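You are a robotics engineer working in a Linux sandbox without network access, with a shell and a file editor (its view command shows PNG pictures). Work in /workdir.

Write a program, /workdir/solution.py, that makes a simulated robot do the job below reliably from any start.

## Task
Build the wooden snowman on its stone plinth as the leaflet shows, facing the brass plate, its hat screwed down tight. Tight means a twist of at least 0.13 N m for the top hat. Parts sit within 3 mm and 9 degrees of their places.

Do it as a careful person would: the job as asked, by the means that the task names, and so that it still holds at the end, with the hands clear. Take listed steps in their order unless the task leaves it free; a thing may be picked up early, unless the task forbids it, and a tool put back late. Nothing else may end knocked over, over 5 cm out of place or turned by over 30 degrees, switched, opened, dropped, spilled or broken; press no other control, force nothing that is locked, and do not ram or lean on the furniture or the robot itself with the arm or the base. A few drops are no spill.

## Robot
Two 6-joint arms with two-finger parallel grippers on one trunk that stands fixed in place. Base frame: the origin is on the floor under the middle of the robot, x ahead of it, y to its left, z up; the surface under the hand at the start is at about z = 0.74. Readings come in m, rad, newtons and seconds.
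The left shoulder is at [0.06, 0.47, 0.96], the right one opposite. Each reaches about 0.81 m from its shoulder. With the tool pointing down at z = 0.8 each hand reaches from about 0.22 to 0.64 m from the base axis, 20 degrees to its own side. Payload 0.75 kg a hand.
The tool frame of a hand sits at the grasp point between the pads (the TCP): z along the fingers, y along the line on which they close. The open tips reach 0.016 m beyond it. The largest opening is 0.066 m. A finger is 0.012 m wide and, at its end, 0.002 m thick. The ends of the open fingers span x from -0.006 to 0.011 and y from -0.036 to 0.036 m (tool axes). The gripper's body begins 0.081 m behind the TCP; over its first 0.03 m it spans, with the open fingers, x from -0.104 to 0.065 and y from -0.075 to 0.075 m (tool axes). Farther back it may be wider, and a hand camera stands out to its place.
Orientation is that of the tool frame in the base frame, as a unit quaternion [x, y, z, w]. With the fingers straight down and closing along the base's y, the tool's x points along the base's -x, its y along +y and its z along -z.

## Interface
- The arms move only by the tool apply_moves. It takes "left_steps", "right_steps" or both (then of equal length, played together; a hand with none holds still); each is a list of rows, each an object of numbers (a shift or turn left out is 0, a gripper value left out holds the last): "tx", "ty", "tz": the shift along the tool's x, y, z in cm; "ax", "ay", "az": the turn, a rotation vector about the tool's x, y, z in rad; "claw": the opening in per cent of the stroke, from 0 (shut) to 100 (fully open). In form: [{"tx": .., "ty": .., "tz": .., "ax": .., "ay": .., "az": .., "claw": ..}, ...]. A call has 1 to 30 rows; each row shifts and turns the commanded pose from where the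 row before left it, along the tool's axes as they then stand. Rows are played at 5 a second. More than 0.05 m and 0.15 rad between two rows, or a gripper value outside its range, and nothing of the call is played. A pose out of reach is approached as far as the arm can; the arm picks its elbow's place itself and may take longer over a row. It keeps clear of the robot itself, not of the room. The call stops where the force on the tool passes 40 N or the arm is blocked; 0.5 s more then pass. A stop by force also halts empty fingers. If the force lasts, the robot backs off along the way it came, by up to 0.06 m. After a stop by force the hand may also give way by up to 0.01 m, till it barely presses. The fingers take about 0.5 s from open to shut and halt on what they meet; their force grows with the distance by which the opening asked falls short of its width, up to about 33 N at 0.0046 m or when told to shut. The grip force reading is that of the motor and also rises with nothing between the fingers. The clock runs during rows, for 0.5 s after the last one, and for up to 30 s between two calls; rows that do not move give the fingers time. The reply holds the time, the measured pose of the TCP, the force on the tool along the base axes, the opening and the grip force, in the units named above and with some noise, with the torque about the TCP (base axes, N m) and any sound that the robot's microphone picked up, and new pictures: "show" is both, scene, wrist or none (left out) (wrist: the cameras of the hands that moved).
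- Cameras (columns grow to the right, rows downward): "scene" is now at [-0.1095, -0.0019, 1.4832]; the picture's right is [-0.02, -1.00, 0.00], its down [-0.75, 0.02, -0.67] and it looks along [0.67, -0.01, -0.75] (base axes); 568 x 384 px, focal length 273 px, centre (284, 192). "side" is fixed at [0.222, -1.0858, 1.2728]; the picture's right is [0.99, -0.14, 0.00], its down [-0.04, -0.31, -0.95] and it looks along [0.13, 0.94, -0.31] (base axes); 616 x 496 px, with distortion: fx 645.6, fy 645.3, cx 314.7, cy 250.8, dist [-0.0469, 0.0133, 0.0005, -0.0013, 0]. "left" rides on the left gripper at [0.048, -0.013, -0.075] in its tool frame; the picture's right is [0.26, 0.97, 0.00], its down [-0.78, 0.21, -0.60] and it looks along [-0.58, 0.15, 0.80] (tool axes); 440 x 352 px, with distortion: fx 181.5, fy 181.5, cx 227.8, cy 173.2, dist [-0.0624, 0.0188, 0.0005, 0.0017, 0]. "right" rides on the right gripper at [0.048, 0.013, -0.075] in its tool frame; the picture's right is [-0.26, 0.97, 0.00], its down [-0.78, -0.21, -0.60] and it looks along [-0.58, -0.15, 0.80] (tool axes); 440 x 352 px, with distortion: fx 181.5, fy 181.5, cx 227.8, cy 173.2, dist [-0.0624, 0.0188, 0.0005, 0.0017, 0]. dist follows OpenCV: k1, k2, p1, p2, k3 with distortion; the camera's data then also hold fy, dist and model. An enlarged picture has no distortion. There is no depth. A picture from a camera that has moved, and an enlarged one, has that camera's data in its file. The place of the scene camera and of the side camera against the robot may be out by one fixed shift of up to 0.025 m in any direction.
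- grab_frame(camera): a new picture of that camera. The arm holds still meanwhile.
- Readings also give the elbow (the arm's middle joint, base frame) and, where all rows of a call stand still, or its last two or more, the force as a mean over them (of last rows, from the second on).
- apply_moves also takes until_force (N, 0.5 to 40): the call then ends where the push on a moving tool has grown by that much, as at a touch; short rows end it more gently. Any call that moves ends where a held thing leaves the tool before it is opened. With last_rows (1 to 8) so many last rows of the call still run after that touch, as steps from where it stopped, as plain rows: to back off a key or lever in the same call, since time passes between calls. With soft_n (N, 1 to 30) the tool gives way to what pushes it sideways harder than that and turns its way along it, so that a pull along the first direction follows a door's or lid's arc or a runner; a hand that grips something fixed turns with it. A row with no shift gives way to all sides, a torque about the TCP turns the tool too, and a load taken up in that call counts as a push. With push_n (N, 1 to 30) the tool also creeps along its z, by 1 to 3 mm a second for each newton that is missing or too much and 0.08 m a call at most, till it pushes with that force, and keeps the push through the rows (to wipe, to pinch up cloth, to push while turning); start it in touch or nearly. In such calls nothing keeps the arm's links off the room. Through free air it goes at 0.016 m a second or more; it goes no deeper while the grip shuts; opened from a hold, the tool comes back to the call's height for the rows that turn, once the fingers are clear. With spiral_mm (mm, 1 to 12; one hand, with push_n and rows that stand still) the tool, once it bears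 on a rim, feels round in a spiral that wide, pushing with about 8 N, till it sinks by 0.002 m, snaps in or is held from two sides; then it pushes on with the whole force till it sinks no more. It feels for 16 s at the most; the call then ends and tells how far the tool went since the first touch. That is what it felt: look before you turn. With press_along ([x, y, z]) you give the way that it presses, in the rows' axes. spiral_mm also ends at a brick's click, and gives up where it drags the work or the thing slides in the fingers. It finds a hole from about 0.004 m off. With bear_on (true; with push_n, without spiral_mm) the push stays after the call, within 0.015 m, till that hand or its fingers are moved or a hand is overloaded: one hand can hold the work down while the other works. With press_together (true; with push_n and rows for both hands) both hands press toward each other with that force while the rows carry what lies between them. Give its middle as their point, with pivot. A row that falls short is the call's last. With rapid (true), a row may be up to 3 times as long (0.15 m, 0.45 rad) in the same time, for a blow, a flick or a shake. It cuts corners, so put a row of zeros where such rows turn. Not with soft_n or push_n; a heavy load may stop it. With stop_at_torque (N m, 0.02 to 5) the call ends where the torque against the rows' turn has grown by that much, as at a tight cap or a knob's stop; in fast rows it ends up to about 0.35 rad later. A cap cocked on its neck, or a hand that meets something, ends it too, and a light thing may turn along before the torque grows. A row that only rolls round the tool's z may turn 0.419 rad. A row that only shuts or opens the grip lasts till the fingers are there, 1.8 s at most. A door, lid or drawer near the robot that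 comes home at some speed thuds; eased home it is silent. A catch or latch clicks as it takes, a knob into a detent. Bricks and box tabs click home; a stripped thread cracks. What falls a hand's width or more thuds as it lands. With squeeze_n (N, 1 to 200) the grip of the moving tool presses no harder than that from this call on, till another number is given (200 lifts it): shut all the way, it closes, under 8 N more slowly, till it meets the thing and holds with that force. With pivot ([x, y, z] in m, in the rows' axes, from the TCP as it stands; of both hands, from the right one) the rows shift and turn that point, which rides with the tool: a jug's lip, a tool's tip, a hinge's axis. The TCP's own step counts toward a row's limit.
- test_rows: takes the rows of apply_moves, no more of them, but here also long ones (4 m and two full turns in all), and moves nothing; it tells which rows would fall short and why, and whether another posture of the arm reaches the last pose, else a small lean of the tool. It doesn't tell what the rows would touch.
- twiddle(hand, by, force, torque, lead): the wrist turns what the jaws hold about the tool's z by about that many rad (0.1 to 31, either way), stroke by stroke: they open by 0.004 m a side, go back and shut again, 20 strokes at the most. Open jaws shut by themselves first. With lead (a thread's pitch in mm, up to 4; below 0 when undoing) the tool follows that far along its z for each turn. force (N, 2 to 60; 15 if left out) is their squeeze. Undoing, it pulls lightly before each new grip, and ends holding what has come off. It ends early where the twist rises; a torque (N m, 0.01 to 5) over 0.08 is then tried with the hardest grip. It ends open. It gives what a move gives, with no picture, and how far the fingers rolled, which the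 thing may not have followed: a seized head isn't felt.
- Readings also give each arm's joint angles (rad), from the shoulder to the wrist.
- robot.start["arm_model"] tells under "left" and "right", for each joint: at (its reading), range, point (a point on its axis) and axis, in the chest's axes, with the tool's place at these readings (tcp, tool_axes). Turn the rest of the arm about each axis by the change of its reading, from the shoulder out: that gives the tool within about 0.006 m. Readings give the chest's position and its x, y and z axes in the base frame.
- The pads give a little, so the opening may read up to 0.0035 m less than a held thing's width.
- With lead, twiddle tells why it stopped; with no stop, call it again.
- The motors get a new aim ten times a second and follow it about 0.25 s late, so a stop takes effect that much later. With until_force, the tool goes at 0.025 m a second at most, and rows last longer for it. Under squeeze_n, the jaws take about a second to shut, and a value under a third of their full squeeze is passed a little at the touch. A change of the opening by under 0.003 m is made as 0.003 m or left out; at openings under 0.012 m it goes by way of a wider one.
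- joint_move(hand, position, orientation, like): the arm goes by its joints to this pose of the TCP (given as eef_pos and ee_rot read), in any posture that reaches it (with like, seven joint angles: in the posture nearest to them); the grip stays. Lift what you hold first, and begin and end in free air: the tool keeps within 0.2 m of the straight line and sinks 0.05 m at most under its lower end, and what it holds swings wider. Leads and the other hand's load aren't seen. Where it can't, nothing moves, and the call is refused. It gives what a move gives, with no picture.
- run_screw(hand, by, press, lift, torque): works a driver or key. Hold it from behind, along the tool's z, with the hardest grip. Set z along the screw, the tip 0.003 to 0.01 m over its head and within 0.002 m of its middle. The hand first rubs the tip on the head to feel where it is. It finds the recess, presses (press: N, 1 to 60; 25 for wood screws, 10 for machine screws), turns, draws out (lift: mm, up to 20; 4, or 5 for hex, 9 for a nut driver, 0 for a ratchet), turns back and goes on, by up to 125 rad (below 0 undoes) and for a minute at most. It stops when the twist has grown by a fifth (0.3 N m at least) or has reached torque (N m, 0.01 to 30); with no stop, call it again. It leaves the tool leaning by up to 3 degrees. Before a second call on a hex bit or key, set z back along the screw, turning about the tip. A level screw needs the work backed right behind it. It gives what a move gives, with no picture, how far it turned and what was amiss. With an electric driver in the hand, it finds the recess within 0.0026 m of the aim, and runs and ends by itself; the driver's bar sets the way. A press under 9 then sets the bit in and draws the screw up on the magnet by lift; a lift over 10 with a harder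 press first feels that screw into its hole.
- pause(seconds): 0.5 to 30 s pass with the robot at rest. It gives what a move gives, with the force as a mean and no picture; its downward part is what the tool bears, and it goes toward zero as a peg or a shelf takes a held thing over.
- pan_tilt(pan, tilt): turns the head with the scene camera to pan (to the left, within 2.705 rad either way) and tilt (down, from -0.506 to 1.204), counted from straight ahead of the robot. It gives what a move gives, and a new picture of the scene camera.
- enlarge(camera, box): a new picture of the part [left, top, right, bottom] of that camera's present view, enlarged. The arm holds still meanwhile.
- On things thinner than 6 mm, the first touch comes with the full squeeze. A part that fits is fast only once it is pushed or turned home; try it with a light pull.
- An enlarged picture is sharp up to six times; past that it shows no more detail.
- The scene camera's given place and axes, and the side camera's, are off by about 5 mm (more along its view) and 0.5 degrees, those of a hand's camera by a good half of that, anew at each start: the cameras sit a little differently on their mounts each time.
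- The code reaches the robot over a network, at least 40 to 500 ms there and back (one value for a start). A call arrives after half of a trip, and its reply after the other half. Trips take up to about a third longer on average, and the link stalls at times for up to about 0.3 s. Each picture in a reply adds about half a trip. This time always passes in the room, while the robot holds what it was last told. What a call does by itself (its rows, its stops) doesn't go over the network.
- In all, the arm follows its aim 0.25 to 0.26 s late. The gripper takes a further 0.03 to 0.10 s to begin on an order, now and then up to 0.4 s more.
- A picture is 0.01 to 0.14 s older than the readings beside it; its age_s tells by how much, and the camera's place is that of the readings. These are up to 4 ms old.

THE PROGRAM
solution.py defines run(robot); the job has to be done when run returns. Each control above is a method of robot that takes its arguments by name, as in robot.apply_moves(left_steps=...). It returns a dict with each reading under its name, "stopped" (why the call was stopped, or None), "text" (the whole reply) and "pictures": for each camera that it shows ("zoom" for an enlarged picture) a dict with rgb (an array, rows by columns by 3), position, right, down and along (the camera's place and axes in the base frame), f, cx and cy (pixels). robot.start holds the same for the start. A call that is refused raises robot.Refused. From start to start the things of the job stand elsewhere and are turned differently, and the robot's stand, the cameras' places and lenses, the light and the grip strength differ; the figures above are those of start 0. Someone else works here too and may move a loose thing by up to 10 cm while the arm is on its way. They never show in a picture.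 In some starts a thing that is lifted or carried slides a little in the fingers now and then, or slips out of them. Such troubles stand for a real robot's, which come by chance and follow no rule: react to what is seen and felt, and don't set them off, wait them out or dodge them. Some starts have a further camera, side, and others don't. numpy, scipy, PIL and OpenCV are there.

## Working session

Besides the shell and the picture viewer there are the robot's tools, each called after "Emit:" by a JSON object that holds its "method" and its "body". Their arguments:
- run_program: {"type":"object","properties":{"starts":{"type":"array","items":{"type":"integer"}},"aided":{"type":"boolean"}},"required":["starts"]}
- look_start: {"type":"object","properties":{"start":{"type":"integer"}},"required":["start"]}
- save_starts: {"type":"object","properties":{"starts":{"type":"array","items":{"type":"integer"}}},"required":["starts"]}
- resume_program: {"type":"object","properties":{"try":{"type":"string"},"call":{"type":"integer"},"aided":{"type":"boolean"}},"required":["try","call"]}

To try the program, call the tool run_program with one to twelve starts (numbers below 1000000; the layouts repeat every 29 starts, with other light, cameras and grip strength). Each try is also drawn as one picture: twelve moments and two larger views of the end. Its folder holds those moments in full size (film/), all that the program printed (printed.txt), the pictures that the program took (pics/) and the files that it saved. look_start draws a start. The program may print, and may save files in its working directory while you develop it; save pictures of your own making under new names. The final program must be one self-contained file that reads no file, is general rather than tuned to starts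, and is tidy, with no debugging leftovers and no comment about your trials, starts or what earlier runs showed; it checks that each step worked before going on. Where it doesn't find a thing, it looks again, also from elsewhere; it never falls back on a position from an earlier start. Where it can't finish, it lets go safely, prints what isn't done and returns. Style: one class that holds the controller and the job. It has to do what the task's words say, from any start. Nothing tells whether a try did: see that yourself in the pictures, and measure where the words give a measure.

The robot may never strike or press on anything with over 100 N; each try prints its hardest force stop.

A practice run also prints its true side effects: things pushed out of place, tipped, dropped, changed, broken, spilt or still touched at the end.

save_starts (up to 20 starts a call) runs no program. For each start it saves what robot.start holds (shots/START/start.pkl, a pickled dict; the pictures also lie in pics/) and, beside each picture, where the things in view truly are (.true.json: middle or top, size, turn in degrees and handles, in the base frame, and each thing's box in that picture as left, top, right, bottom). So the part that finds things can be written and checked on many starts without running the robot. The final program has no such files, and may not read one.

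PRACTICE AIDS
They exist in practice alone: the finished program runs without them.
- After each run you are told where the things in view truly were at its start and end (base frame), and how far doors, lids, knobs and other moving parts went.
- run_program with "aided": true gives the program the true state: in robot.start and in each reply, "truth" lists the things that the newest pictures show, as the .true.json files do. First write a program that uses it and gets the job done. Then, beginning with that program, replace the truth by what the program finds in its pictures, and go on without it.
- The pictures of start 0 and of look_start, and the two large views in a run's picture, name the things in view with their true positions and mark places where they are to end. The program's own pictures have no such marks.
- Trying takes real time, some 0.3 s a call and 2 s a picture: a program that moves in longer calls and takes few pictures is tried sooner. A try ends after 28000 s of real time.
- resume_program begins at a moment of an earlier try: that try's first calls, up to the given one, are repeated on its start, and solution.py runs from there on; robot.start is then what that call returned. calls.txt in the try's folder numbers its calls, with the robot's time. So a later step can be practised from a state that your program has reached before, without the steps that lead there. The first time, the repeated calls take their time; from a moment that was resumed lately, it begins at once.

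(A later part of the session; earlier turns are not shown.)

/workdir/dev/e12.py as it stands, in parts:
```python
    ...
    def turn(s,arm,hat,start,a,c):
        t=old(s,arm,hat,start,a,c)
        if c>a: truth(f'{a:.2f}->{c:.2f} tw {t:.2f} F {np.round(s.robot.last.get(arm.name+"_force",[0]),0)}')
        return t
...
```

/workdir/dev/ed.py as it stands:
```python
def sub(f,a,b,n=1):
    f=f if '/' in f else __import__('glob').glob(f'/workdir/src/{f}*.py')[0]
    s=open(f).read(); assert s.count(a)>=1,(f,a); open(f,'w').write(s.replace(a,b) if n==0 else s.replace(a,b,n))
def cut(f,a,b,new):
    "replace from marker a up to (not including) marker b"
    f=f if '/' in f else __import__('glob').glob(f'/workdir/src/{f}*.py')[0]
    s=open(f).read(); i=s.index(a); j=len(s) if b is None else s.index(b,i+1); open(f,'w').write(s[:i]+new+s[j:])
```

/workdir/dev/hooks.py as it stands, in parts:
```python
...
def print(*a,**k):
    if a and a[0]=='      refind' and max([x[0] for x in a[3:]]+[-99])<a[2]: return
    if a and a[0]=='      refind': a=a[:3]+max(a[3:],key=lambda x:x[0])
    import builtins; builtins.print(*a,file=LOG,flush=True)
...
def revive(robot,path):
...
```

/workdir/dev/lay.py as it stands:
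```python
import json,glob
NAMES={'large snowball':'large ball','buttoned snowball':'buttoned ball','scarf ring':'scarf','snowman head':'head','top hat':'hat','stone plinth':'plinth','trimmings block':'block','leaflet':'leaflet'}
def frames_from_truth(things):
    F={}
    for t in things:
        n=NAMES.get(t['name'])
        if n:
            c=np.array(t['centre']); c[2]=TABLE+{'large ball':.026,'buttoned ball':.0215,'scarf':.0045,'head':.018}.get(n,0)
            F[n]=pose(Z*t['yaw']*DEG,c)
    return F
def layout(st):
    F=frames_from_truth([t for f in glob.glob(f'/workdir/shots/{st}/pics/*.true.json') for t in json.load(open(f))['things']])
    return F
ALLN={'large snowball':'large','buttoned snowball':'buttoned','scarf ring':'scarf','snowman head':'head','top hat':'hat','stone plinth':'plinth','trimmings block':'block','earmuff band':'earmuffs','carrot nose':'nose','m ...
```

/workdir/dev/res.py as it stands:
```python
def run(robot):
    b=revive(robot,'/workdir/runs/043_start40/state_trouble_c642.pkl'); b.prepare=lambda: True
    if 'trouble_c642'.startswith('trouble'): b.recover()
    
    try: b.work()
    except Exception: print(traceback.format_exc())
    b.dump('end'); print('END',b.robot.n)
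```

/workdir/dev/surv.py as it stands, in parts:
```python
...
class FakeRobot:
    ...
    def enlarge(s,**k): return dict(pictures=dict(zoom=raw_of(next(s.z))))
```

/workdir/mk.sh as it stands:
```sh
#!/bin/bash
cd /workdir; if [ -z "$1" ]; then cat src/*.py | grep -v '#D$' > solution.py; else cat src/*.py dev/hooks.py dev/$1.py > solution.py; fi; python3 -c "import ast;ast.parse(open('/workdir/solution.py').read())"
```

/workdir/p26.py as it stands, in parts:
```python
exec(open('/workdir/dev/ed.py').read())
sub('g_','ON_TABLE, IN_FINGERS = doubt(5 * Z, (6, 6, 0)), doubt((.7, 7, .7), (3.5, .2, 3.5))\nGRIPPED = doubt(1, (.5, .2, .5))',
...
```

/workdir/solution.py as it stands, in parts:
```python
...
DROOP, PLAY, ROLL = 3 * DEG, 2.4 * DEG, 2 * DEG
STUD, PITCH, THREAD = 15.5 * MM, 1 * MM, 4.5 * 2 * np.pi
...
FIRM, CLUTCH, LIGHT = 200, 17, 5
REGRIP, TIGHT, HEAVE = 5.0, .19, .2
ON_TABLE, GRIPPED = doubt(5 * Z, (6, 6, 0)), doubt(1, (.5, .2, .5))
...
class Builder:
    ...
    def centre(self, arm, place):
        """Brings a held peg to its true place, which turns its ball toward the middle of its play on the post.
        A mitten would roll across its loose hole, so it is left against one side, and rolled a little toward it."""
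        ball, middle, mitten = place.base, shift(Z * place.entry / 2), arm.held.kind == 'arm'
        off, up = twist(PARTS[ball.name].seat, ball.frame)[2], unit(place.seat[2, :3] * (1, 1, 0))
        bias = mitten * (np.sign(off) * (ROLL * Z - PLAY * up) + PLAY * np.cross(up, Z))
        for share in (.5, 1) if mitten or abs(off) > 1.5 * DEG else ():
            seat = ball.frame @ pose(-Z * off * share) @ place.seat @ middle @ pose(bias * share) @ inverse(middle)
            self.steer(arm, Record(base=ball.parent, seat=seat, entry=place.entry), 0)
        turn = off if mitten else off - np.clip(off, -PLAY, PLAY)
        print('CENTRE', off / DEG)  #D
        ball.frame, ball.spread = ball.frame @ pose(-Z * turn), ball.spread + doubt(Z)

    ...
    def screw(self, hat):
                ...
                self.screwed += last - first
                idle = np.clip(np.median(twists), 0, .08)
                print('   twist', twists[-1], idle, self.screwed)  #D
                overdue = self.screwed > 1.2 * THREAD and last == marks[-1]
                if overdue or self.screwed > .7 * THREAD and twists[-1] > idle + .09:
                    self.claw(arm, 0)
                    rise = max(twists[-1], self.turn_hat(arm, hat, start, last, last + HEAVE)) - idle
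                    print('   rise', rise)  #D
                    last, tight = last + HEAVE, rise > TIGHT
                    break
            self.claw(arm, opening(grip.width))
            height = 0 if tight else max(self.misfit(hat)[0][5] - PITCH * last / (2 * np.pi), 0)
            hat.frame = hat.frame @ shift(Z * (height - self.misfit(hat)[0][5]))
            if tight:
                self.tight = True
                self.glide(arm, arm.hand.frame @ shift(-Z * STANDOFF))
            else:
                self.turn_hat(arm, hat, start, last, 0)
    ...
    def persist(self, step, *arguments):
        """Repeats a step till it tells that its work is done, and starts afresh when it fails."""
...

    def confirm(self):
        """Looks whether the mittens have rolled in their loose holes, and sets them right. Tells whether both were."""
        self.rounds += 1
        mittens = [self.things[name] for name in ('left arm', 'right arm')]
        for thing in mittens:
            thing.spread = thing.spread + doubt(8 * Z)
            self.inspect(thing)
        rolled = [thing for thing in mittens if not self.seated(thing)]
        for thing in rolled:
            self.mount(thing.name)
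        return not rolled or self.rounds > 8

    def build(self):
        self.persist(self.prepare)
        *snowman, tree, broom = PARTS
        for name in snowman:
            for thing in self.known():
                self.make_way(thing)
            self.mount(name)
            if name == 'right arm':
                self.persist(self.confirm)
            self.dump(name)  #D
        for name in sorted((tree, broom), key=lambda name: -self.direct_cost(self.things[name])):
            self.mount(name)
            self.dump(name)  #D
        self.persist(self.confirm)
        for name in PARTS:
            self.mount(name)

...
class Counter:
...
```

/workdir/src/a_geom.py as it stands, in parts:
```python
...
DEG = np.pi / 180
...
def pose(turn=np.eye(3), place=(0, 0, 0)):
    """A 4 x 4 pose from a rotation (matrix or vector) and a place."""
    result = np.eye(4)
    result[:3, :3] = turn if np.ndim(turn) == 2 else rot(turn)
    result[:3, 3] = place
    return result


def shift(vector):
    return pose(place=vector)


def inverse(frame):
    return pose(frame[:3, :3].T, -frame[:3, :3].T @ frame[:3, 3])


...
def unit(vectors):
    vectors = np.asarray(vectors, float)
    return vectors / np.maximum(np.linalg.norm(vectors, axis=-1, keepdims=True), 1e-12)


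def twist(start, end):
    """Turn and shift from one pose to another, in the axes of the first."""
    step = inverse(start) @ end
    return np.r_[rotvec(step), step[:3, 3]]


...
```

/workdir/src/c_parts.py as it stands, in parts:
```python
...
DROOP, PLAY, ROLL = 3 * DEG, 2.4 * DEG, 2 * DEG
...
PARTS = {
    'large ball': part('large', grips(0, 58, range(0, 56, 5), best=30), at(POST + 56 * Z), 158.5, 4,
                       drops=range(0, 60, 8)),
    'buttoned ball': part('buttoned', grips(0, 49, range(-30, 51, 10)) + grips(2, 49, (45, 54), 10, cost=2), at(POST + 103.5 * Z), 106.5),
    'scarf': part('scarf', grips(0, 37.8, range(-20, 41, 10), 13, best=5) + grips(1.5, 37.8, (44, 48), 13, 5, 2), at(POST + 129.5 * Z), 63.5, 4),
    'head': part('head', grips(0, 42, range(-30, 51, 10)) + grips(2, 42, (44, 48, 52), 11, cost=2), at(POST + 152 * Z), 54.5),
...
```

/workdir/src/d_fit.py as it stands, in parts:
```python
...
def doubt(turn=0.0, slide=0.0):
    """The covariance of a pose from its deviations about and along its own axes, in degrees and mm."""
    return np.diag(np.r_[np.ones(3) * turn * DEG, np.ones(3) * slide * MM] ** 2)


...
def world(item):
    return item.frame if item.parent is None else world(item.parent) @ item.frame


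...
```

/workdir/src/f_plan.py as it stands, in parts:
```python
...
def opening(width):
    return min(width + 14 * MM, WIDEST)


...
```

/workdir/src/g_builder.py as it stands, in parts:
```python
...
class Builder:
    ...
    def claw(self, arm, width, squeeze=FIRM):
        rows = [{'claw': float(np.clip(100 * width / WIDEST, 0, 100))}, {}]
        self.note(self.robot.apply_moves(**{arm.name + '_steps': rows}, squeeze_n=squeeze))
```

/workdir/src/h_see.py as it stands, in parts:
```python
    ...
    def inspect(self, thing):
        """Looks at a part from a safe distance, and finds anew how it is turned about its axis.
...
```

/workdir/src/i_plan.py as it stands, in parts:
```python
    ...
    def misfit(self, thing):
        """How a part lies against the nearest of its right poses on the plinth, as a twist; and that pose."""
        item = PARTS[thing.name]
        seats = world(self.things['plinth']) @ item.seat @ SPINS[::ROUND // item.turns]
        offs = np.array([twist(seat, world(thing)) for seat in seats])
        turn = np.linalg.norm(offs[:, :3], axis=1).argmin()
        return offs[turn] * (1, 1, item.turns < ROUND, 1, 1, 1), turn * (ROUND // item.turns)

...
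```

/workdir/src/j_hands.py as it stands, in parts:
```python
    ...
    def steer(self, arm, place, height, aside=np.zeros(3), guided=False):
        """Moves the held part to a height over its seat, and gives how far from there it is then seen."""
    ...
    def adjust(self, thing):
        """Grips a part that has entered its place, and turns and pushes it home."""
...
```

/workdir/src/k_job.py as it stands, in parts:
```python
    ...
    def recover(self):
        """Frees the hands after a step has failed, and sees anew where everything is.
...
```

View /workdir/runs/052_start114/film.png

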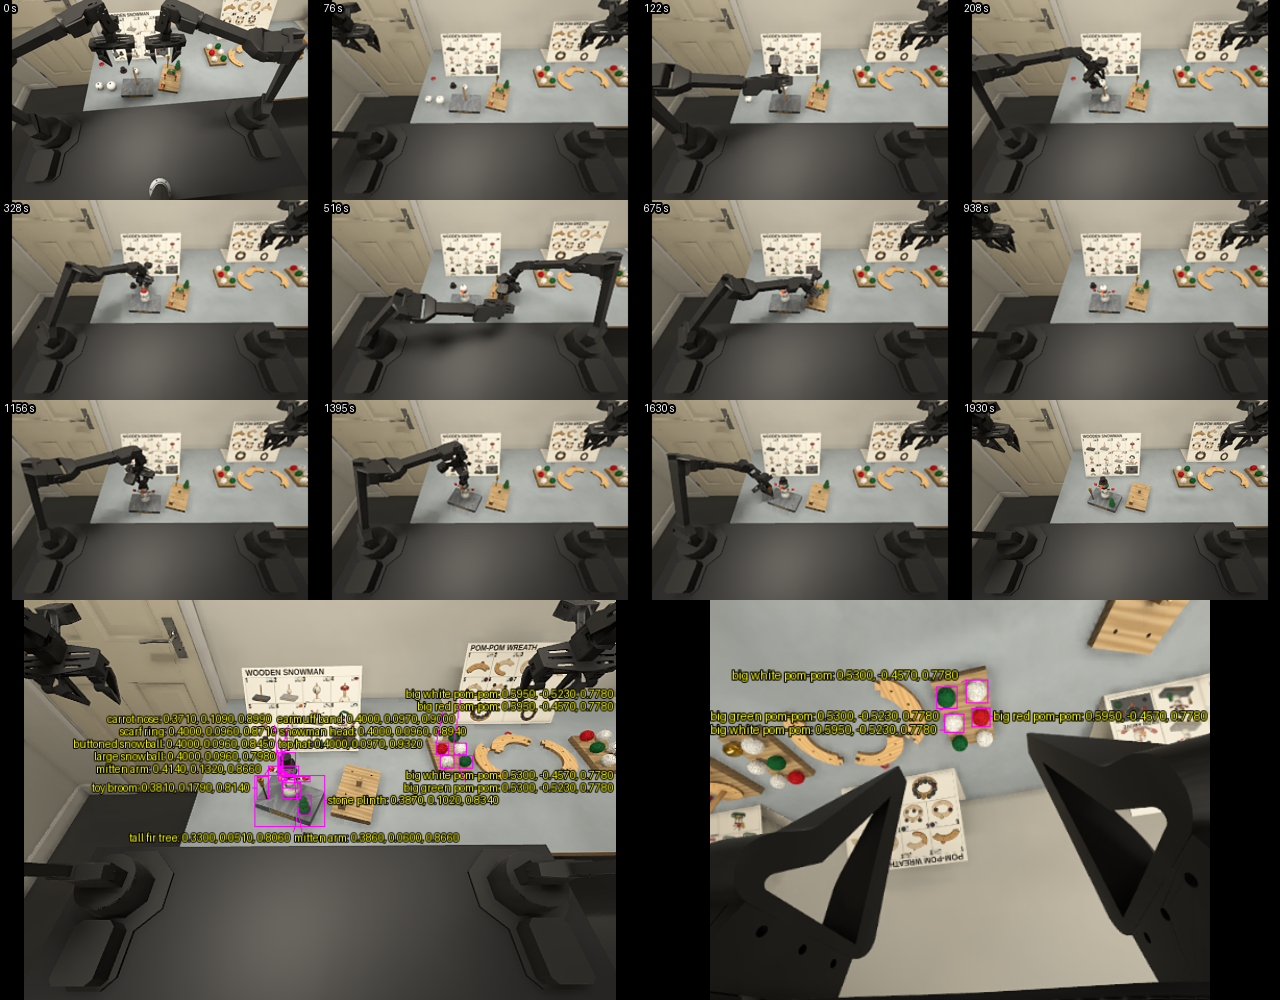

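```bash
cd /workdir; for s in 109 112; do echo "## $s"; grep -e "=====" -e "MISFIT .* arm" -e "^inspect .* arm" -e CENTRE -e "^left" runs/052_start$s/log.txt | cut -c1-160 | awk '/===== broom/{p=1} p' | tail -n +22 | head -60; done; for d in runs/052_start* runs/050_start* runs/049_start*; do echo "$(basename $d) adjusts: $(grep -c '===== .* arm' $d/log.txt) $(grep 'MISFIT .* arm' $d/log.txt | tail -2 | awk '{gsub(/[\[\]]/," "); printf "%s ", $6}')"; done
```

```text
## 109
MISFIT left arm [-0.28  3.52 11.45 -0.62  0.22  1.25]
MISFIT right arm [-0.1  -3.54 -4.83  0.62 -0.65  1.06]
===== left arm c 1102 t 0
MISFIT left arm [-0.28  3.52 11.45 -0.62  0.22  1.25]
CENTRE 1.786483853181374
left [ 0.79  3.28  2.06 -0.38  0.11  0.94]
MISFIT left arm [-0.21  3.45  3.31 -0.52  0.32  1.09]
inspect left arm [-0.53 -0.16 -1.62  0.01  0.08  0.12] 1.1305506688336635
inspect right arm [ 0.19 -0.27 -4.78 -0.07 -0.17 -0.07] 1.0153278686257203
MISFIT left arm [-0.93  3.15  1.78 -0.56  0.33  1.07]
MISFIT right arm [ 0.43 -3.62 -9.52  0.45 -0.72  1.01]
===== right arm c 1138 t 0
MISFIT right arm [ 0.43 -3.62 -9.52  0.45 -0.72  1.01]
CENTRE 2.0807693736718003
left [-2.16 -3.53 -6.73  0.28 -0.22  3.59]
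MISFIT right arm [-0.28 -3.43 -6.56  0.58 -0.78  3.62]
CENTRE 1.890397818601137
left [-1.64 -3.13  0.95  0.35 -0.19  1.22]
MISFIT right arm [ 0.16 -3.31  1.09  0.67 -0.66  1.27]
inspect left arm [-0.15  0.19  0.29  0.13  0.11  0.14] 1.2357734839728691
inspect right arm [-0.2  -0.29 -7.35 -0.1  -0.14 -0.04] 1.0001202263186326
MISFIT left arm [-0.67  3.16  1.9  -0.62  0.28  1.18]
MISFIT right arm [ 0.33 -3.51 -6.16  0.67 -0.65  1.12]
===== right arm c 1188 t 0
MISFIT right arm [ 0.33 -3.51 -6.16  0.67 -0.65  1.12]
CENTRE 3.0864319043106487
left [-1.04 -3.1   2.01  0.27 -0.06  1.96]
MISFIT right arm [ 1.03 -3.27  2.35  0.6  -0.62  2.04]
CENTRE 1.941418310805795
left [-1.76 -3.1   2.02  0.28 -0.17  0.85]
MISFIT right arm [ 0.22 -3.33  2.29  0.65 -0.67  0.95]
inspect left arm [ 0.18  0.06  6.25  0.1  -0.05  0.09] 2.862178007118276
inspect right arm [ -0.03  -0.31 -12.25  -0.11  -0.17  -0.07] 1.0215516587523945
MISFIT left arm [-0.47  3.13  8.26 -0.6   0.24  1.2 ]
MISFIT right arm [  0.54  -3.51 -10.01   0.61  -0.67   0.82]
===== left arm c 1235 t 0
MISFIT left arm [-0.47  3.13  8.26 -0.6   0.24  1.2 ]
CENTRE 1.5298601288392717
left [ 0.89  3.35  2.   -0.34  0.11  0.9 ]
MISFIT left arm [-0.34  3.38  3.5  -0.49  0.32  1.07]
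===== right arm c 1255 t 0
MISFIT right arm [  0.51  -3.3  -10.01   0.52  -0.62   0.76]
CENTRE 1.9689256743618355
left [-2.   -3.23 -2.44  0.3  -0.21  1.79]
MISFIT right arm [-0.04 -3.29 -2.32  0.56 -0.75  1.8 ]
===== large ball c 1274 t 0
===== buttoned ball c 1274 t 0
===== scarf c 1274 t 0
===== head c 1274 t 0
===== nose c 1274 t 0
===== left arm c 1274 t 0
MISFIT left arm [-0.29  3.28  3.57 -0.52  0.26  1.12]
===== right arm c 1274 t 0
MISFIT right arm [-0.04 -3.29 -2.32  0.56 -0.75  1.8 ]
===== earmuffs c 1274 t 0
===== hat c 1274 t 0
===== tree c 1274 t 0
===== broom c 1274 t 0
MISFIT left arm [-0.29  3.28  3.57 -0.52  0.26  1.12]
MISFIT right arm [-0.04 -3.29 -2.32  0.56 -0.75  1.8 ]
## 112
MISFIT left arm [ 1.62  3.29  6.28 -0.65 -0.82  1.12]
MISFIT right arm [-1.52 -3.5   7.46  0.59  0.58  0.63]
===== left arm c 1126 t 0
MISFIT left arm [ 1.62  3.29  6.28 -0.65 -0.82  1.12]
CENTRE -3.1364691816343853
left [-3.05  3.12 -2.03 -0.38 -0.36  1.3 ]
MISFIT left arm [-0.34  3.31 -3.08 -0.61 -1.01  1.53]
===== right arm c 1153 t 0
MISFIT right arm [-1.52 -3.09  7.25  0.77  0.54  0.65]
CENTRE -3.1726387882081566
left [ 0.42 -3.35  7.34  0.25  0.11  1.32]
MISFIT right arm [-1.8  -3.32  5.83  0.57  0.56  1.4 ]
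CENTRE -2.909872642311032
left [ 1.72 -3.16  2.7   0.28  0.19  0.52]
MISFIT right arm [-0.4  -3.37  1.46  0.59  0.58  0.6 ]
inspect left arm [ 1.68  0.6  12.51  0.16 -0.13 -0.38] 1.0455707613098784
inspect right arm [ 0.21 -0.31  2.56 -0.16 -0.2   0.  ] 1.1603979586162305
MISFIT left arm [ 1.02  3.5   9.39 -0.66 -0.92  0.93]
MISFIT right arm [-0.6  -3.46  3.55  0.55  0.59  0.42]
===== left arm c 1204 t 0
MISFIT left arm [ 1.02  3.5   9.39 -0.66 -0.92  0.93]
CENTRE -3.2198564652529305
left [-2.    3.02 -1.66 -0.34 -0.22  0.96]
MISFIT left arm [ 0.86  3.38 -2.78 -0.61 -0.91  1.24]
inspect left arm [ 0.44  0.08  7.2   0.11 -0.05  0.05] 0.9963132240904512
inspect right arm [ 0.26 -0.46  2.46 -0.29 -0.2   0.2 ] 0.9993112758965491
MISFIT left arm [ 1.36  3.14  4.51 -0.64 -0.86  0.99]
MISFIT right arm [-0.77 -3.35  5.24  0.67  0.6   0.53]
===== right arm c 1238 t 0
MISFIT right arm [-0.77 -3.35  5.24  0.67  0.6   0.53]
CENTRE -3.0636498293635657
left [ 1.05 -3.1  -1.98  0.32  0.12  1.18]
MISFIT right arm [-1.14 -3.27 -3.66  0.68  0.54  1.3 ]
inspect left arm [ 0.61  0.45  4.03  0.19 -0.05  0.02] 1.0173159880394547
inspect right arm [ 0.31 -0.72 10.65 -0.17 -0.17 -0.29] 1.2107075456820073
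MISFIT left arm [ 1.58  3.26  8.79 -0.51 -0.87  0.96]
MISFIT right arm [-1.43 -3.53  6.68  0.62  0.53  0.84]
===== left arm c 1273 t 0
MISFIT left arm [ 1.58  3.26  8.79 -0.51 -0.87  0.96]
CENTRE -3.385712209279275
left [-1.76  2.97 -2.09 -0.34 -0.2   1.57]
MISFIT left arm [ 1.26  3.17 -2.86 -0.55 -0.98  1.78]
===== right arm c 1300 t 0
MISFIT right arm [-1.53 -3.42  7.01  0.71  0.46  0.84]
CENTRE -3.229524363772012
left [ 2.06 -3.18  1.44  0.22  0.17  3.45]
MISFIT right arm [-0.06 -3.25 -0.44  0.55  0.64  3.52]
CENTRE -2.9168182908819644
left [ 1.28 -3.12  3.11  0.27  0.14  0.63]
MISFIT right arm [-0.92 -3.32  1.45  0.57  0.51  0.7 ]
inspect left arm [ 1.82  0.78 12.88  0.21 -0.09 -0.36] 0.9865856323459244
inspect right arm [ 0.23 -0.33  3.48 -0.08 -0.17 -0.12] 1.008557232651704
MISFIT left arm [ 2.77  3.33  9.94 -0.6  -0.86  1.18]
MISFIT right arm [-1.12 -3.34  4.47  0.56  0.52  0.51]
===== left arm c 1355 t 0
MISFIT left arm [ 2.77  3.33  9.94 -0.6  -0.86  1.18]
CENTRE -3.591948834261023
left [-2.32  3.1  -1.91 -0.35 -0.25  1.09]
MISFIT left arm [ 0.94  3.34 -2.9  -0.58 -1.07  1.33]
===== large ball c 1380 t 0
052_start107 adjusts: 10 0.53 2.55 
052_start108 adjusts: 7 -3.68 -0.01 
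052_start109 adjusts: 14 3.57 -2.32 
052_start110 adjusts: 9 -2.1 1.54 
052_start111 adjusts: 8 -3.75 -1.24 
052_start112 adjusts: 16 -2.9 4.57 
052_start113 adjusts: 12 -4.3 -1.41 
052_start114 adjusts: 9 -4.26 -3.6 
052_start115 adjusts: 9 -1.89 0.69 
052_start87 adjusts: 7 0.81 -3.62 
052_start92 adjusts: 11 2.24 0.44 
052_start98 adjusts: 7 -1.05 1.49 
050_start101 adjusts: 7 1.49 4.7 
050_start103 adjusts: 7 -0.45 1.8 
050_start104 adjusts: 6 0.2 -4.57 
050_start106 adjusts: 11 1.2 -2.25 
050_start87 adjusts: 7 -1.36 -1.59 
050_start88 adjusts: 5 -2.86 4.35 
050_start90 adjusts: 7 0.55 -0.94 
050_start92 adjusts: 0 -3.89 -4.24 
050_start94 adjusts: 8 2.36 4.95 
050_start96 adjusts: 10 0.14 -3.51 
050_start98 adjusts: 3 78.02 -3.84 
050_start99 adjusts: 7 -2.03 1.11 
049_start59 adjusts: 6 -0.52 0.64 
049_start60 adjusts: 7 -1.52 3.67 
049_start62 adjusts: 8 0.73 4.55 
049_start63 adjusts: 7 2.56 -0.81 
049_start65 adjusts: 7 0.43 2.71 
049_start66 adjusts: 6 -3.51 2.27 
049_start67 adjusts: 6 4.5 0.91 
049_start69 adjusts: 2 -3.8 43.36 
049_start70 adjusts: 7 0.62 2.58 
049_start71 adjusts: 7 -2.33 2.17 
049_start72 adjusts: 10 -1.59 1.7 
049_start73 adjusts: 6 -2.52 3.21 
```

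```bash
cd /workdir; cat res.sh; ls runs/052_start112/state* runs/052_start114/state* runs/052_start109/state*; python3 - <<'E'
import json,glob
f=sorted(glob.glob('/workdir/shots/*/pics/*scene*.true.json'))[:1] or sorted(glob.glob('/workdir/shots/*/*.true.json'))[:1]
print(f); print(open(f[0]).read()[:900])
E
grep -n "truth" dev/*.py | head
```

```text
#!/bin/bash
# res.sh run state [extra code]: build a solution that goes on from a saved state
cd /workdir; f=$(ls runs/$1/state_$2.pkl)
cat > dev/res.py <<EOT
def run(robot):
    b=revive(robot,'/workdir/$f'); b.prepare=lambda: True
    if '$2'.startswith('trouble'): b.recover()
    $3
    try: b.work()
    except Exception: print(traceback.format_exc())
    b.dump('end'); print('END',b.robot.n)
EOT
./mk.sh res
runs/052_start109/state_broom_c1020.pkl
runs/052_start109/state_buttoned_ball_c148.pkl
runs/052_start109/state_earmuffs_c682.pkl
runs/052_start109/state_hat_c853.pkl
runs/052_start109/state_head_c237.pkl
runs/052_start109/state_large_ball_c104.pkl
runs/052_start109/state_left_arm_c484.pkl
runs/052_start109/state_nose_c324.pkl
runs/052_start109/state_prep_c33.pkl
runs/052_start109/state_right_arm_c649.pkl
runs/052_start109/state_scarf_c204.pkl
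runs/052_start109/state_tree_c959.pkl
runs/052_start112/state_broom_c1026.pkl
runs/052_start112/state_buttoned_ball_c121.pkl
runs/052_start112/state_earmuffs_c594.pkl
runs/052_start112/state_hat_c716.pkl
runs/052_start112/state_head_c206.pkl
runs/052_start112/state_large_ball_c77.pkl
runs/052_start112/state_left_arm_c381.pkl
runs/052_start112/state_nose_c286.pkl
runs/052_start112/state_prep_c29.pkl
runs/052_start112/state_right_arm_c557.pkl
runs/052_start112/state_scarf_c168.pkl
runs/052_start112/state_tree_c876.pkl
runs/052_start112/state_trouble_c326.pkl
runs/052_start114/state_broom_c920.pkl
runs/052_start114/state_buttoned_ball_c116.pkl
runs/052_start114/state_earmuffs_c577.pkl
runs/052_start114/state_hat_c792.pkl
runs/052_start114/state_head_c197.pkl
runs/052_start114/state_large_ball_c74.pkl
runs/052_start114/state_left_arm_c372.pkl
runs/052_start114/state_nose_c256.pkl
runs/052_start114/state_prep_c29.pkl
runs/052_start114/state_right_arm_c537.pkl
runs/052_start114/state_scarf_c154.pkl
runs/052_start114/state_tree_c998.pkl
runs/052_start114/state_trouble_c357.pkl
runs/052_start114/state_trouble_c358.pkl
runs/052_start114/state_trouble_c359.pkl
runs/052_start114/state_trouble_c698.pkl
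['/workdir/shots/0/pics/000_scene.true.json']
{"time_s": 0.0, "things": [{"name": "stone plinth", "centre": [0.437, 0.054, 0.834], "size": [0.2, 0.13, 0.189], "yaw": 61.0, "tilt": 0, "foot_top_z": [0.74, 0.929], "box": [234, 184, 305, 246]}, {"name": "large snowball", "centre": [0.28, 0.221, 0.766], "size": [0.058, 0.058, 0.052], "yaw": -107.0, "tilt": 0, "foot_top_z": [0.74, 0.792], "box": [202, 249, 222, 269]}, {"name": "buttoned snowball", "centre": [0.358, 0.317, 0.762], "size": [0.049, 0.049, 0.043], "yaw": 147.0, "tilt": 0, "foot_top_z": [0.74, 0.783], "box": [177, 230, 194, 245]}, {"name": "snowman head", "centre": [0.444, 0.25, 0.758], "size": [0.042, 0.042, 0.036], "yaw": -66.0, "tilt": 0, "foot_top_z": [0.74, 0.776], "box": [205, 210, 218, 222]}, {"name": "scarf ring", "centre": [0.493, 0.322, 0.744], "size": [0.038, 0.038, 0.009], "yaw": 54.0, "tilt": 0, "foot_top_z": [0.74, 0.749], "box": [189, 203, 200, 212]}, {"name": 
dev/ctl.py:4:        s.truth={}
dev/ctl.py:9:        if r.get('truth'):
dev/ctl.py:10:            s.things=r['truth']
dev/ctl.py:11:            for t in r['truth']:
dev/ctl.py:12:                s.truth[t['name']]=t
dev/e12.py:3:    def truth(tag):
dev/e12.py:4:        r=b.robot.enlarge(camera='scene',box=[180,100,400,250]); T=r.get('truth') or []
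dev/e12.py:10:        if c>a: truth(f'{a:.2f}->{c:.2f} tw {t:.2f} F {np.round(s.robot.last.get(arm.name+"_force",[0]),0)}')
dev/e12.py:14:        b.mount('hat'); b.dump('hat'); truth('done')
dev/e14.py:3:    def truth(t):
```

```bash
cd /workdir; cat dev/e14.py; cat > dev/e30.py <<'E'
def run(robot):
    b=revive(robot,'/workdir/runs/052_start112/state_broom_c1026.pkl')
    def truth(thing):
        r=b.robot.enlarge(camera='scene',box=[200,100,370,220]); T=r.get('truth') or []
        ms=[t for t in T if 'mitten' in t['name']]
        p=world(thing)@np.array([0,0,.032,1])
        ms.sort(key=lambda t:np.linalg.norm(np.array(t['centre'])-p[:3]))
        ball=[t['yaw'] for t in T if 'buttoned' in t['name']]
        return (ms[0]['yaw']-34,ms[0].get('tilt'),ball[0]-34 if ball else None) if ms else None
    def centre(arm,place):
        ball,middle=place.base,shift(Z*place.entry/2)
        off,up=twist(PARTS[ball.name].seat,ball.frame)[2],unit(place.seat[2,:3]*(1,1,0))
        side,roll,play,over=P
        bias=side*(roll*DEG*Z-play*DEG*up)+PLAY*np.cross(up,Z)
        for share in (.5,1):
            seat=ball.frame@pose(-Z*off*share*over)@place.seat@middle@pose(bias*share)@inverse(middle)
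            b.steer(arm,Record(base=ball.parent,seat=seat,entry=place.entry),0)
        LINE.append(('held',truth(arm.held)))
    def release(arm,place):
        thing=arm.held
        b.claw(arm,opening(arm.width)); LINE.append(('open',truth(thing)))
        Builder.release(b,arm,place); LINE.append(('back',truth(thing),np.round(b.misfit(thing)[0][:3]/DEG,1)))
        b.robot.pause(seconds=30); LINE.append(('30s',truth(thing)))
    b.centre,b.release=centre,release
    t0=time.time()
    for P in [(-1,2,2.4,1),(-1,2,2.4,0),(1,2,2.4,0),(-1,5,2.4,0),(1,2,3.5,0),(1,0,0,0)]:
        for name in ('left arm','right arm'):
            thing=b.things[name]; LINE=[]
            try:
                thing.spread=thing.spread+doubt(8*Z); b.inspect(thing)
                LINE.append(('seen',truth(thing),np.round(b.misfit(thing)[0][:3]/DEG,1)))
                b.adjust(thing)
            except Exception: print(traceback.format_exc()); b.recover()
            print('EXP',name,P,LINE,round(time.time()-t0))
E
./mk.sh e30
```

```text
def run(robot):
    b=revive(robot,'/workdir/runs/039_start30/state_right_arm_c394.pkl')
    def truth(t):
        r=b.robot.enlarge(camera='scene',box=[230,90,420,230]); T=r.get('truth') or []
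        T=T['things'] if isinstance(T,dict) else T
        m=min([x for x in T if x['name']=='mitten arm'],key=lambda x:np.linalg.norm(np.array(x['centre'])-world(t)[:3,3]))
        return (m['yaw']-[x['yaw'] for x in T if x['name'][:6]=='button'][0]+180)%360-180
    def trial(thing,roll,droop=0,firm=False,push=1):
        thing.spread=thing.spread+doubt(8*Z); b.inspect(thing); row=[f'est {b.misfit(thing)[0][2]/DEG:.0f} true {truth(thing)} ->']
        holds, solids, goal = PARTS[thing.name].grips, b.solids(but=thing), b.goal(thing)
        down, middle = -b.seat(goal)[2, :3], shift(Z * goal.entry / 2)
        place = Record(base=goal.base, seat=goal.seat @ middle @ pose(unit(np.cross(Z, down)) * droop*DEG) @ inverse(middle) @ pose(Z*roll*DEG), entry=goal.entry, drop=0.0)
        costs = [grip_costs(arm, holds, world(thing), Z * 0, solids)[0] + [hold.costs for hold in holds]
                 + grip_costs(arm, holds, b.seat(place), Z * 0, solids)[0] for arm in b.arms]
        which, row_, spin = cheapest(costs); arm = b.arms[which]
        b.grasp(arm, thing, Record(tool=holds[row_].tools[spin], width=holds[row_].width)); row.append(f'gripped {truth(thing)} closing {np.round(world(thing)[:3,:3].T@arm.hand.frame[:3,1],1)}')
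        if firm: b.claw(arm,0)
        b.steer(arm,place,-1*MM,guided=True); b.steer(arm,place,-push*MM,guided=True)
        row.append(f'held {truth(thing)}')
        b.claw(arm, opening(arm.width)); row.append(f'open {truth(thing)}')
        b.release(arm, Record(**{**vars(place),'seat':goal.seat})); row.append(f'off {truth(thing)}'); b.note(b.robot.pause(seconds=30)); row.append(f'+30s {truth(thing)}')
        print('TRIAL',thing.name,roll,droop,firm,push,*row)
    for args in [(0,),(0,),(0,3),(0,3),(0,5),(8,3),(-8,3),(20,3),(0,3,True,7)]:
        for n in ('right arm','left arm'):
            try: trial(b.things[n],*args)
            except Trouble as e:
                print('TRIAL failed',e)
                for a in b.arms:
                    if a.held: b.release(a,b.goal(a.held))
            except Exception: print(traceback.format_exc()); return
```

Emit:
{"method": "resume_program", "body": {"try": "runs/052_start112", "call": 1026, "aided": true}}

```text
start 112: the program ran to its end; ended at 3337 s after 437 calls; force stops 0; side effects: none; picture: runs/053_start112/film.png
truly, at the start (base frame, m): stone plinth middle [0.417, 0.099, 0.834], turned 34.0 degrees; large snowball middle [0.388, 0.276, 0.766], turned -89.0 degrees; buttoned snowball middle [0.349, 0.362, 0.762], turned -90.0 degrees; snowman head middle [0.472, 0.261, 0.758], turned -54.0 degrees; scarf ring middle [0.259, 0.265, 0.744], turned 114.0 degrees; earmuff band middle [0.378, -0.151, 0.783], turned -108.0 degrees; carrot nose middle [0.265, -0.078, 0.788], turned -108.0 degrees; mitten arm middle [0.34, -0.102, 0.784], turned -108.0 degrees; mitten arm middle [0.319, -0.169, 0.784], turned -108.0 degrees; toy broom middle [0.438, -0.134, 0.806], turned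 -108.0 degrees; tall fir tree middle [0.419, -0.201, 0.798], turned -108.0 degrees; top hat middle [0.478, 0.344, 0.756], turned 115.0 degrees; trimmings block middle [0.354, -0.143, 0.771], turned -108.0 degrees; leaflet middle [0.69, 0.089, 0.873], turned -94.0 degrees
truly, at the end (base frame, m): stone plinth middle [0.417, 0.099, 0.834], turned 34.0 degrees; large snowball middle [0.41, 0.111, 0.798], turned 124.0 degrees; buttoned snowball middle [0.409, 0.111, 0.845], turned 31.0 degrees; snowman head middle [0.409, 0.111, 0.894], turned 30.0 degrees; scarf ring middle [0.409, 0.111, 0.871], turned -150.0 degrees; earmuff band middle [0.409, 0.111, 0.9], turned -147.0 degrees; carrot nose middle [0.425, 0.083, 0.899], turned 48.0 degrees; mitten arm middle [0.376, 0.091, 0.866], turned 32.0 degrees; mitten arm middle [0.442, 0.131, 0.866], turned 34.0 degrees; toy broom middle [0.38, 0.031, 0.814], turned -102.0 degrees; tall fir tree middle [0.493, 0.108, 0.806], turned 79.0 degrees; top hat middle [0.409, 0.111, 0.932], turned -157.0 degrees; trimmings block middle [0.353, -0.143, 0.771], turned -108.0 degrees; leaflet middle [0.69, 0.089, 0.873], turned -94.0 degrees; big white pom-pom middle [0.53, -0.457, 0.778], turned -90.0 degrees; big green pom-pom middle [0.53, -0.523, 0.778], turned -90.0 degrees
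```

```bash
cd /workdir; grep -e EXP -e Error runs/053_start112/log.txt | sed -e 's/array//g' | cut -c1-330
```

```text
EXP left arm (-1, 2, 2.4, 1) [('seen', (-28.0, 64, -3.0), ([  0.7,   3.7, -13.4])), ('held', (-6.0, 61, -3.0)), ('open', (6.0, 64, -3.0)), ('back', (6.0, 64, -3.0), ([ 1. ,  3. , -1.4])), ('30s', (6.0, 64, -3.0))] 52
EXP right arm (-1, 2, 2.4, 1) [('seen', (-27.0, 64, -3.0), ([ -3.8,  -4. , -12. ])), ('held', (-2.0, 61, -3.0)), ('open', (12.0, 64, -3.0)), ('back', (13.0, 64, -3.0), ([-0.6, -3.2,  2.2])), ('30s', (13.0, 64, -3.0))] 109
EXP left arm (-1, 2, 2.4, 0) [('seen', (13.0, 64, -3.0), ([1.9, 3.4, 5.8])), ('held', (5.0, 63, -3.0)), ('open', (11.0, 64, -3.0)), ('back', (11.0, 64, -3.0), ([ 0.5,  3.4, -3.1])), ('30s', (11.0, 64, -3.0))] 160
EXP right arm (-1, 2, 2.4, 0) [('seen', (21.0, 64, -3.0), ([-1.4, -3.5,  9.9])), ('held', (-5.0, 61, -3.0)), ('open', (-4.0, 64, -3.0)), ('back', (-4.0, 64, -3.0), ([-0.6, -3.3, -1.9])), ('30s', (-4.0, 64, -3.0))] 216
EXP left arm (1, 2, 2.4, 0) [('seen', (21.0, 64, -3.0), ([2. , 3.6, 9.9])), ('held', (2.0, 61, -3.0)), ('open', (-1.0, 63, -3.0)), ('back', (-1.0, 63, -3.0), ([4.4, 3. , 1.3])), ('30s', (-1.0, 63, -3.0))] 266
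EXP right arm (1, 2, 2.4, 0) [('seen', (-2.0, 64, -3.0), ([-0.7, -3.3, -0.1])), ('held', (3.0, 63, -3.0)), ('open', (-1.0, 64, -3.0)), ('back', (-1.0, 64, -3.0), ([-4.5, -3.1, -0.4])), ('30s', (-1.0, 64, -3.0))] 322
EXP left arm (-1, 5, 2.4, 0) [('seen', (-1.0, 64, -3.0), ([ 4.5,  3.4, -0.9])), ('held', (-12.0, 62, -3.0)), ('open', (-6.0, 64, -3.0)), ('back', (-6.0, 64, -3.0), ([ 0.3,  3.5, -5.8])), ('30s', (-6.0, 64, -3.0))] 372
EXP right arm (-1, 5, 2.4, 0) [('seen', (0.0, 64, -3.0), ([-4.8, -3.2,  0.7])), ('held', (-14.0, 61, -3.0)), ('open', (-25.0, 64, -3.0)), ('back', (-25.0, 64, -3.0), ([ -0.7,  -3.4, -10.3])), ('30s', (-25.0, 64, -3.0))] 428
EXP left arm (1, 2, 3.5, 0) [('seen', (-7.0, 64, -3.0), ([ 0.4,  3.4, -2.8])), ('held', (4.0, 61, -3.0)), ('open', (8.0, 64, -3.0)), ('back', (8.0, 64, -3.0), ([4.3, 3.1, 0.8])), ('30s', (8.0, 64, -3.0))] 476
EXP right arm (1, 2, 3.5, 0) [('seen', (-28.0, 64, -3.0), ([ -0.7,  -3.8, -12.5])), ('held', (-3.0, 61, -3.0)), ('open', (-24.0, 64, -3.0)), ('back', (-25.0, 64, -3.0), ([-4.7, -3.2,  0.2])), ('30s', (-25.0, 64, -3.0))] 527
EXP left arm (1, 0, 0, 0) [('seen', (17.0, 64, -3.0), ([4.5, 3.3, 7.7])), ('held', (-1.0, 62, -3.0)), ('open', (-1.0, 64, -3.0)), ('back', (-1.0, 64, -3.0), ([ 1.5,  3.2, -0.9])), ('30s', (-1.0, 64, -3.0))] 571
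EXP right arm (1, 0, 0, 0) [('seen', (-27.0, 64, -3.0), ([ -4.1,  -4. , -11.8])), ('held', (-1.0, 60, -3.0)), ('open', (-2.0, 64, -3.0)), ('back', (-2.0, 64, -3.0), ([-2.5, -3.3, -1.1])), ('30s', (-2.0, 64, -3.0))] 623
```

```bash
cd /workdir; python3 - <<'E'
exec(open('/workdir/dev/ed.py').read())
sub('j_','''        """Brings a held peg to its true place, which turns its ball toward the middle of its play on the post.
        A mitten would roll across its loose hole, so it is left against one side, and rolled a little toward it."""
        ball, middle, mitten = place.base, shift(Z * place.entry / 2), arm.held.kind == 'arm'
        off, up = twist(PARTS[ball.name].seat, ball.frame)[2], unit(place.seat[2, :3] * (1, 1, 0))
        bias = mitten * (np.sign(off) * (ROLL * Z - PLAY * up) + PLAY * np.cross(up, Z))
''','''        """Brings a held peg to its true place, which turns its ball toward the middle of its play on the post.
        A mitten would roll across its loose hole, so it is left against one side, and rolled a little toward it.
        Under the tight hat the ball can't turn, and the mitten is tried in the middle and at each side in turn."""
        ball, middle, mitten = place.base, shift(Z * place.entry / 2), arm.held.kind == 'arm'
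        off, up = twist(PARTS[ball.name].seat, ball.frame)[2], unit(place.seat[2, :3] * (1, 1, 0))
        off, side = (0, (0, 1, 0, -1)[self.rounds % 4]) if self.tight else (off, np.sign(off))
        bias = mitten * (side * (ROLL * Z - PLAY * up) + PLAY * np.cross(up, Z))
''')
sub('k_','''    def confirm(self):
        """Looks whether the mittens have rolled in their loose holes, and sets them right. Tells whether both were."""
        self.rounds += 1
''','''    def confirm(self, limit):
        """Looks whether the mittens have rolled in their loose holes, and sets them right.
        Tells whether both were, or the limit of such rounds is reached."""
        self.rounds += 1
''')
sub('k_','return not rolled or self.rounds > 8','return not rolled or self.rounds >= limit')
sub('k_','''                self.persist(self.confirm)
''','''                self.persist(self.confirm, 3)
''')
sub('k_','''        self.persist(self.confirm)
''','''        self.persist(self.confirm, 16)
''')
sub('g_','REGRIP, TIGHT, HEAVE = 5.0, .19, .2','REGRIP, TIGHT, SPARE, HEAVE = 5.0, .13, .06, .2')
sub('j_','''                    last, tight = last + HEAVE, rise > TIGHT
''','''                    last, tight = last + HEAVE, rise > TIGHT + SPARE / (3 if self.screwed > 1.7 * THREAD else 1)
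''')
E
./mk.sh; cat > dev/unused.py <<'E'
import ast,re,collections
src=open('/workdir/solution.py').read(); tree=ast.parse(src)
words=collections.Counter(re.findall(r'[A-Za-z_]\w*',src))
for n in ast.walk(tree):
    if isinstance(n,(ast.FunctionDef,ast.ClassDef)):
        loads=[x for x in ast.walk(tree) if isinstance(x,ast.Name) and x.id==n.name or isinstance(x,ast.Attribute) and x.attr==n.name]
        if not loads: print('unused def',n.name)
    if isinstance(n,ast.FunctionDef):
        st={x.id for x in ast.walk(n) if isinstance(x,ast.Name) and isinstance(x.ctx,ast.Store)}|{a.arg for a in n.args.args}
        ld={x.id for x in ast.walk(n) if isinstance(x,ast.Name) and isinstance(x.ctx,ast.Load)}
        for v in st-ld-{'_','self'}: print('unused local',n.name,v)
import builtins
stores={x.id for x in ast.walk(tree) if isinstance(x,ast.Name) and isinstance(x.ctx,ast.Store)}|{x.name for x in ast.walk(tree) if isinstance(x,(ast.FunctionDef,ast.ClassDef,ast.ExceptHandler))}|{x.arg for x in ast.walk(tree) if isinstance(x,ast.arg)}|{(x.asname or x.name) for x in ast.walk(tree) if isinstance(x,ast.alias)}
loads={x.id for x in ast.walk(tree) if isinstance(x,ast.Name) and isinstance(x.ctx,ast.Load)}
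print('undefined',loads-stores-set(dir(builtins))); print('never read',stores-loads-{x.attr for x in ast.walk(tree) if isinstance(x,ast.Attribute)})
sa={x.attr for x in ast.walk(tree) if isinstance(x,ast.Attribute) and isinstance(x.ctx,ast.Store)}; la={x.attr for x in ast.walk(tree) if isinstance(x,ast.Attribute) and isinstance(x.ctx,ast.Load)}
print('attrs never read',sa-la)
meths={x.name for x in ast.walk(tree) if isinstance(x,ast.FunctionDef)}
print('self attrs undefined',{x.attr for x in ast.walk(tree) if isinstance(x,ast.Attribute) and isinstance(x.value,ast.Name) and x.value.id=='self'}-sa-meths)
print('while',[(x.lineno) for x in ast.walk(tree) if isinstance(x,ast.While)])
E
python3 dev/unused.py; grep -n -B8 -A4 "REPLY 198" runs/052_start111/log.txt | cut -c1-260; grep -n "#" solution.py | grep -v "# ----"
```

```text
unused def heading
unused def wrap
unused def __init__
undefined set()
never read {'__init__', '_', 'heading', 'wrap'}
attrs never read set()
self attrs undefined set()
while [607, 617, 740, 1130, 1825]
212-  [78 c193] block:72/0.99 plinth:10/0.60 scarf:28/0.86 head:90/0.96 righta:37/0.86 earmuf:50/0.66 tree:21/0.76 [-0.01 -0.01 -0.01  0.11  0.1  -0.08]
213-steer -1.0 [-0.28 -0.32  0.39 -0.02 -0.05  0.57] [0. 0.] -97.8
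214-   joints off [ 1  1  4  0 -4  0] rows 6 lags [[4, 6, -4, 6, 0, 1], [3, 4, -3, 4, -3, -1]]
215-  [79 c196] block:139/0.99 plinth:59/0.93 button:51/0.82 scarf:62/0.71 head:147/0.95 leftar:19/0.95 righta:78/0.86 earmuf:31/0.71 [ 0.05  0.02 -0.02 -0.09 -0.23 -0.36]
216-left [ 0.15  0.25  0.3  -0.04 -0.05  0.55]
217-MISFIT head [ 0.15  0.25  0.3  -0.04 -0.05  0.55]
218-===== nose c 196 t 0
219-   joints off [  2   9 -14   0   4   0] rows 27 lags [[4, 6, -1, 6, -1, 1], [3, 1, -3, 4, -3, -1]]
220:  REPLY 198 joint_move stops so far: 1, the hardest at 40 N
221-  REPLY 199 apply_moves right joints allow a turn about the tool's z of: [2.967, -2.967] | stops so far: 1, the hardest at 40 N
222-   joints off [-1  2  3 -3 -8  3] rows 18 lags [[0, -1, -1, 0, 0, -1], [0, 0, 0, 1, 2, 0]]
223-  [80 c201] block:181/0.98 plinth:115/0.83 nose:25/0.76 leftar:24/0.75 righta:25/0.92 earmuf:28/0.93 broom:38/1.00 [-0.   -0.02 -0.06 -0.23  0.13 -0.12]
224-inspect nose [ 0.05  0.08 -0.   -0.09 -0.01  0.01] 2.2276325009284865
79:# A shape is a list of pieces. A piece has edge samples (point, two normals, kind, tint), which
80:# give its outline from any eye, and convex solids (planes), which hide things and must be missed.
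255:# The plinth's frame has its front, with the brass plate, toward -y. A peg's frame lies at its tip.
```

```bash
cd /workdir; python3 - <<'E'
exec(open('/workdir/dev/ed.py').read())
s=open('src/a_geom.py').read(); i=s.index('def heading')
open('dev/hooks.py','a').write('\n'+s[i:]); open('src/a_geom.py','w').write(s[:i])
E
./mk.sh; python3 dev/unused.py; sed -n 590,615p solution.py; sed -n 722,745p solution.py; python3 - <<'E'
import re
s=open('/workdir/solution.py').read()
print('triple blanks',[s[:m.start()].count('\n') for m in re.finditer(r'\n\n\n\n',s)], 'trailing',len(re.findall(r' +\n',s)))
print(re.findall(r'\bopen\(|pickle|truth|/workdir',s))
E
```

```text
unused def __init__
undefined set()
never read {'_', '__init__'}
attrs never read set()
self attrs undefined set()
while [599, 609, 732, 1122, 1817]
    lines = [outline(sight) for sight in sights]
    total = sum(len(line.points) for line in lines)
    if total < 12:
        return []
    every = 1 + total // 200
    rates = np.vstack([pixel_rates(sight, line, bodies) for sight, line in zip(sights, lines)])[::every]
    line = Record(**{name: np.concatenate([getattr(one, name) for one in lines])[::every] for name in vars(lines[0])})
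    _, sizes, modes = np.linalg.svd(rates.reshape(-1, rates.shape[2]) / np.sqrt(len(rates)), full_matrices=False)
    sizes, modes, pitch = 2.7 * sizes[:3], modes[:3], 1.5
    while np.prod(2 * (sizes // pitch) + 1) > trials:
        pitch *= 1.1
    steps = np.stack(np.meshgrid(*[np.arange(-(size // pitch), size // pitch + 1) for size in sizes]), -1).reshape(-1, len(sizes))
    grid = (steps * pitch * 2.7 / np.maximum(sizes, 1e-9)) @ modes
    pic = sights[0].pic
    if pitch > 2.2:
        soft = [cv2.GaussianBlur(layer, (0, 0), pitch / 2.5) * np.sqrt(pitch / 2) for layer in pic.slopes]
        pic = Record(slopes=np.array(soft), size=pic.size)
    score = agreement(pic, line, np.float32(line.places[:, :, None]) + np.float32(rates) @ np.float32(grid.T))
    score, best = score - .004 * (grid ** 2).sum(1), []
    while len(best) < count and score.max() > -1:
        best.append(grid[score.argmax()])
        score[np.abs(steps - steps[score.argmax()]).max(1) < 3] = -1
    return best


def search(sights, bodies, trials=6000):
        middle = spots[inside].mean(0)
        offsets = np.float32((spots[inside] - middle) @ to_camera[:3, :3].T)
        for row, rest in enumerate(rests):
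            item.frame = shift(middle) @ rest
            line = outline(sight, 2)
            if len(line.points) > 8:
                line = Record(**{name: values[::1 + len(values) // 70] for name, values in vars(line).items()})
                points = np.float32(carry(to_camera @ item.frame, line.points))
                scores[row, inside] = agreement(pic, line, np.float32(pixels(pic, points[:, None] + offsets)).swapaxes(1, 2))
    frames = []
    while len(frames) < count and scores.max() > 0:
        row, spot = np.unravel_index(scores.argmax(), scores.shape)
        frames.append(shift(spots[spot]) @ rests[row])
        alike = np.linalg.norm(rests[:, :3, :3] - rests[row, :3, :3], axis=(1, 2)) < .8
        scores[np.ix_(alike, np.linalg.norm(spots - spots[spot], axis=1) < 15 * MM)] = 0
    return frames


# ---------------------------------------------------------------- the arms

SIDES = {'left': 1, 'right': -1}
LIMITS = np.array([(-3.05, 3.05), (-1.81, 1.22), (.04, 3.1), (-3.05, 3.05), (.1, 2.19), (-3.05, 3.05)])
MARGINS = np.array([.1, .04, .1, .15, .15, .15])
UPPER_ARM, FOREARM, HAND = np.array([.05955, 0, .3]), .3, .19974
triple blanks [] trailing 0
[]
```

```bash
cd /workdir; cp solution.py final_p29.py; cp -r src src_p29
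```

```text
(no output)
```

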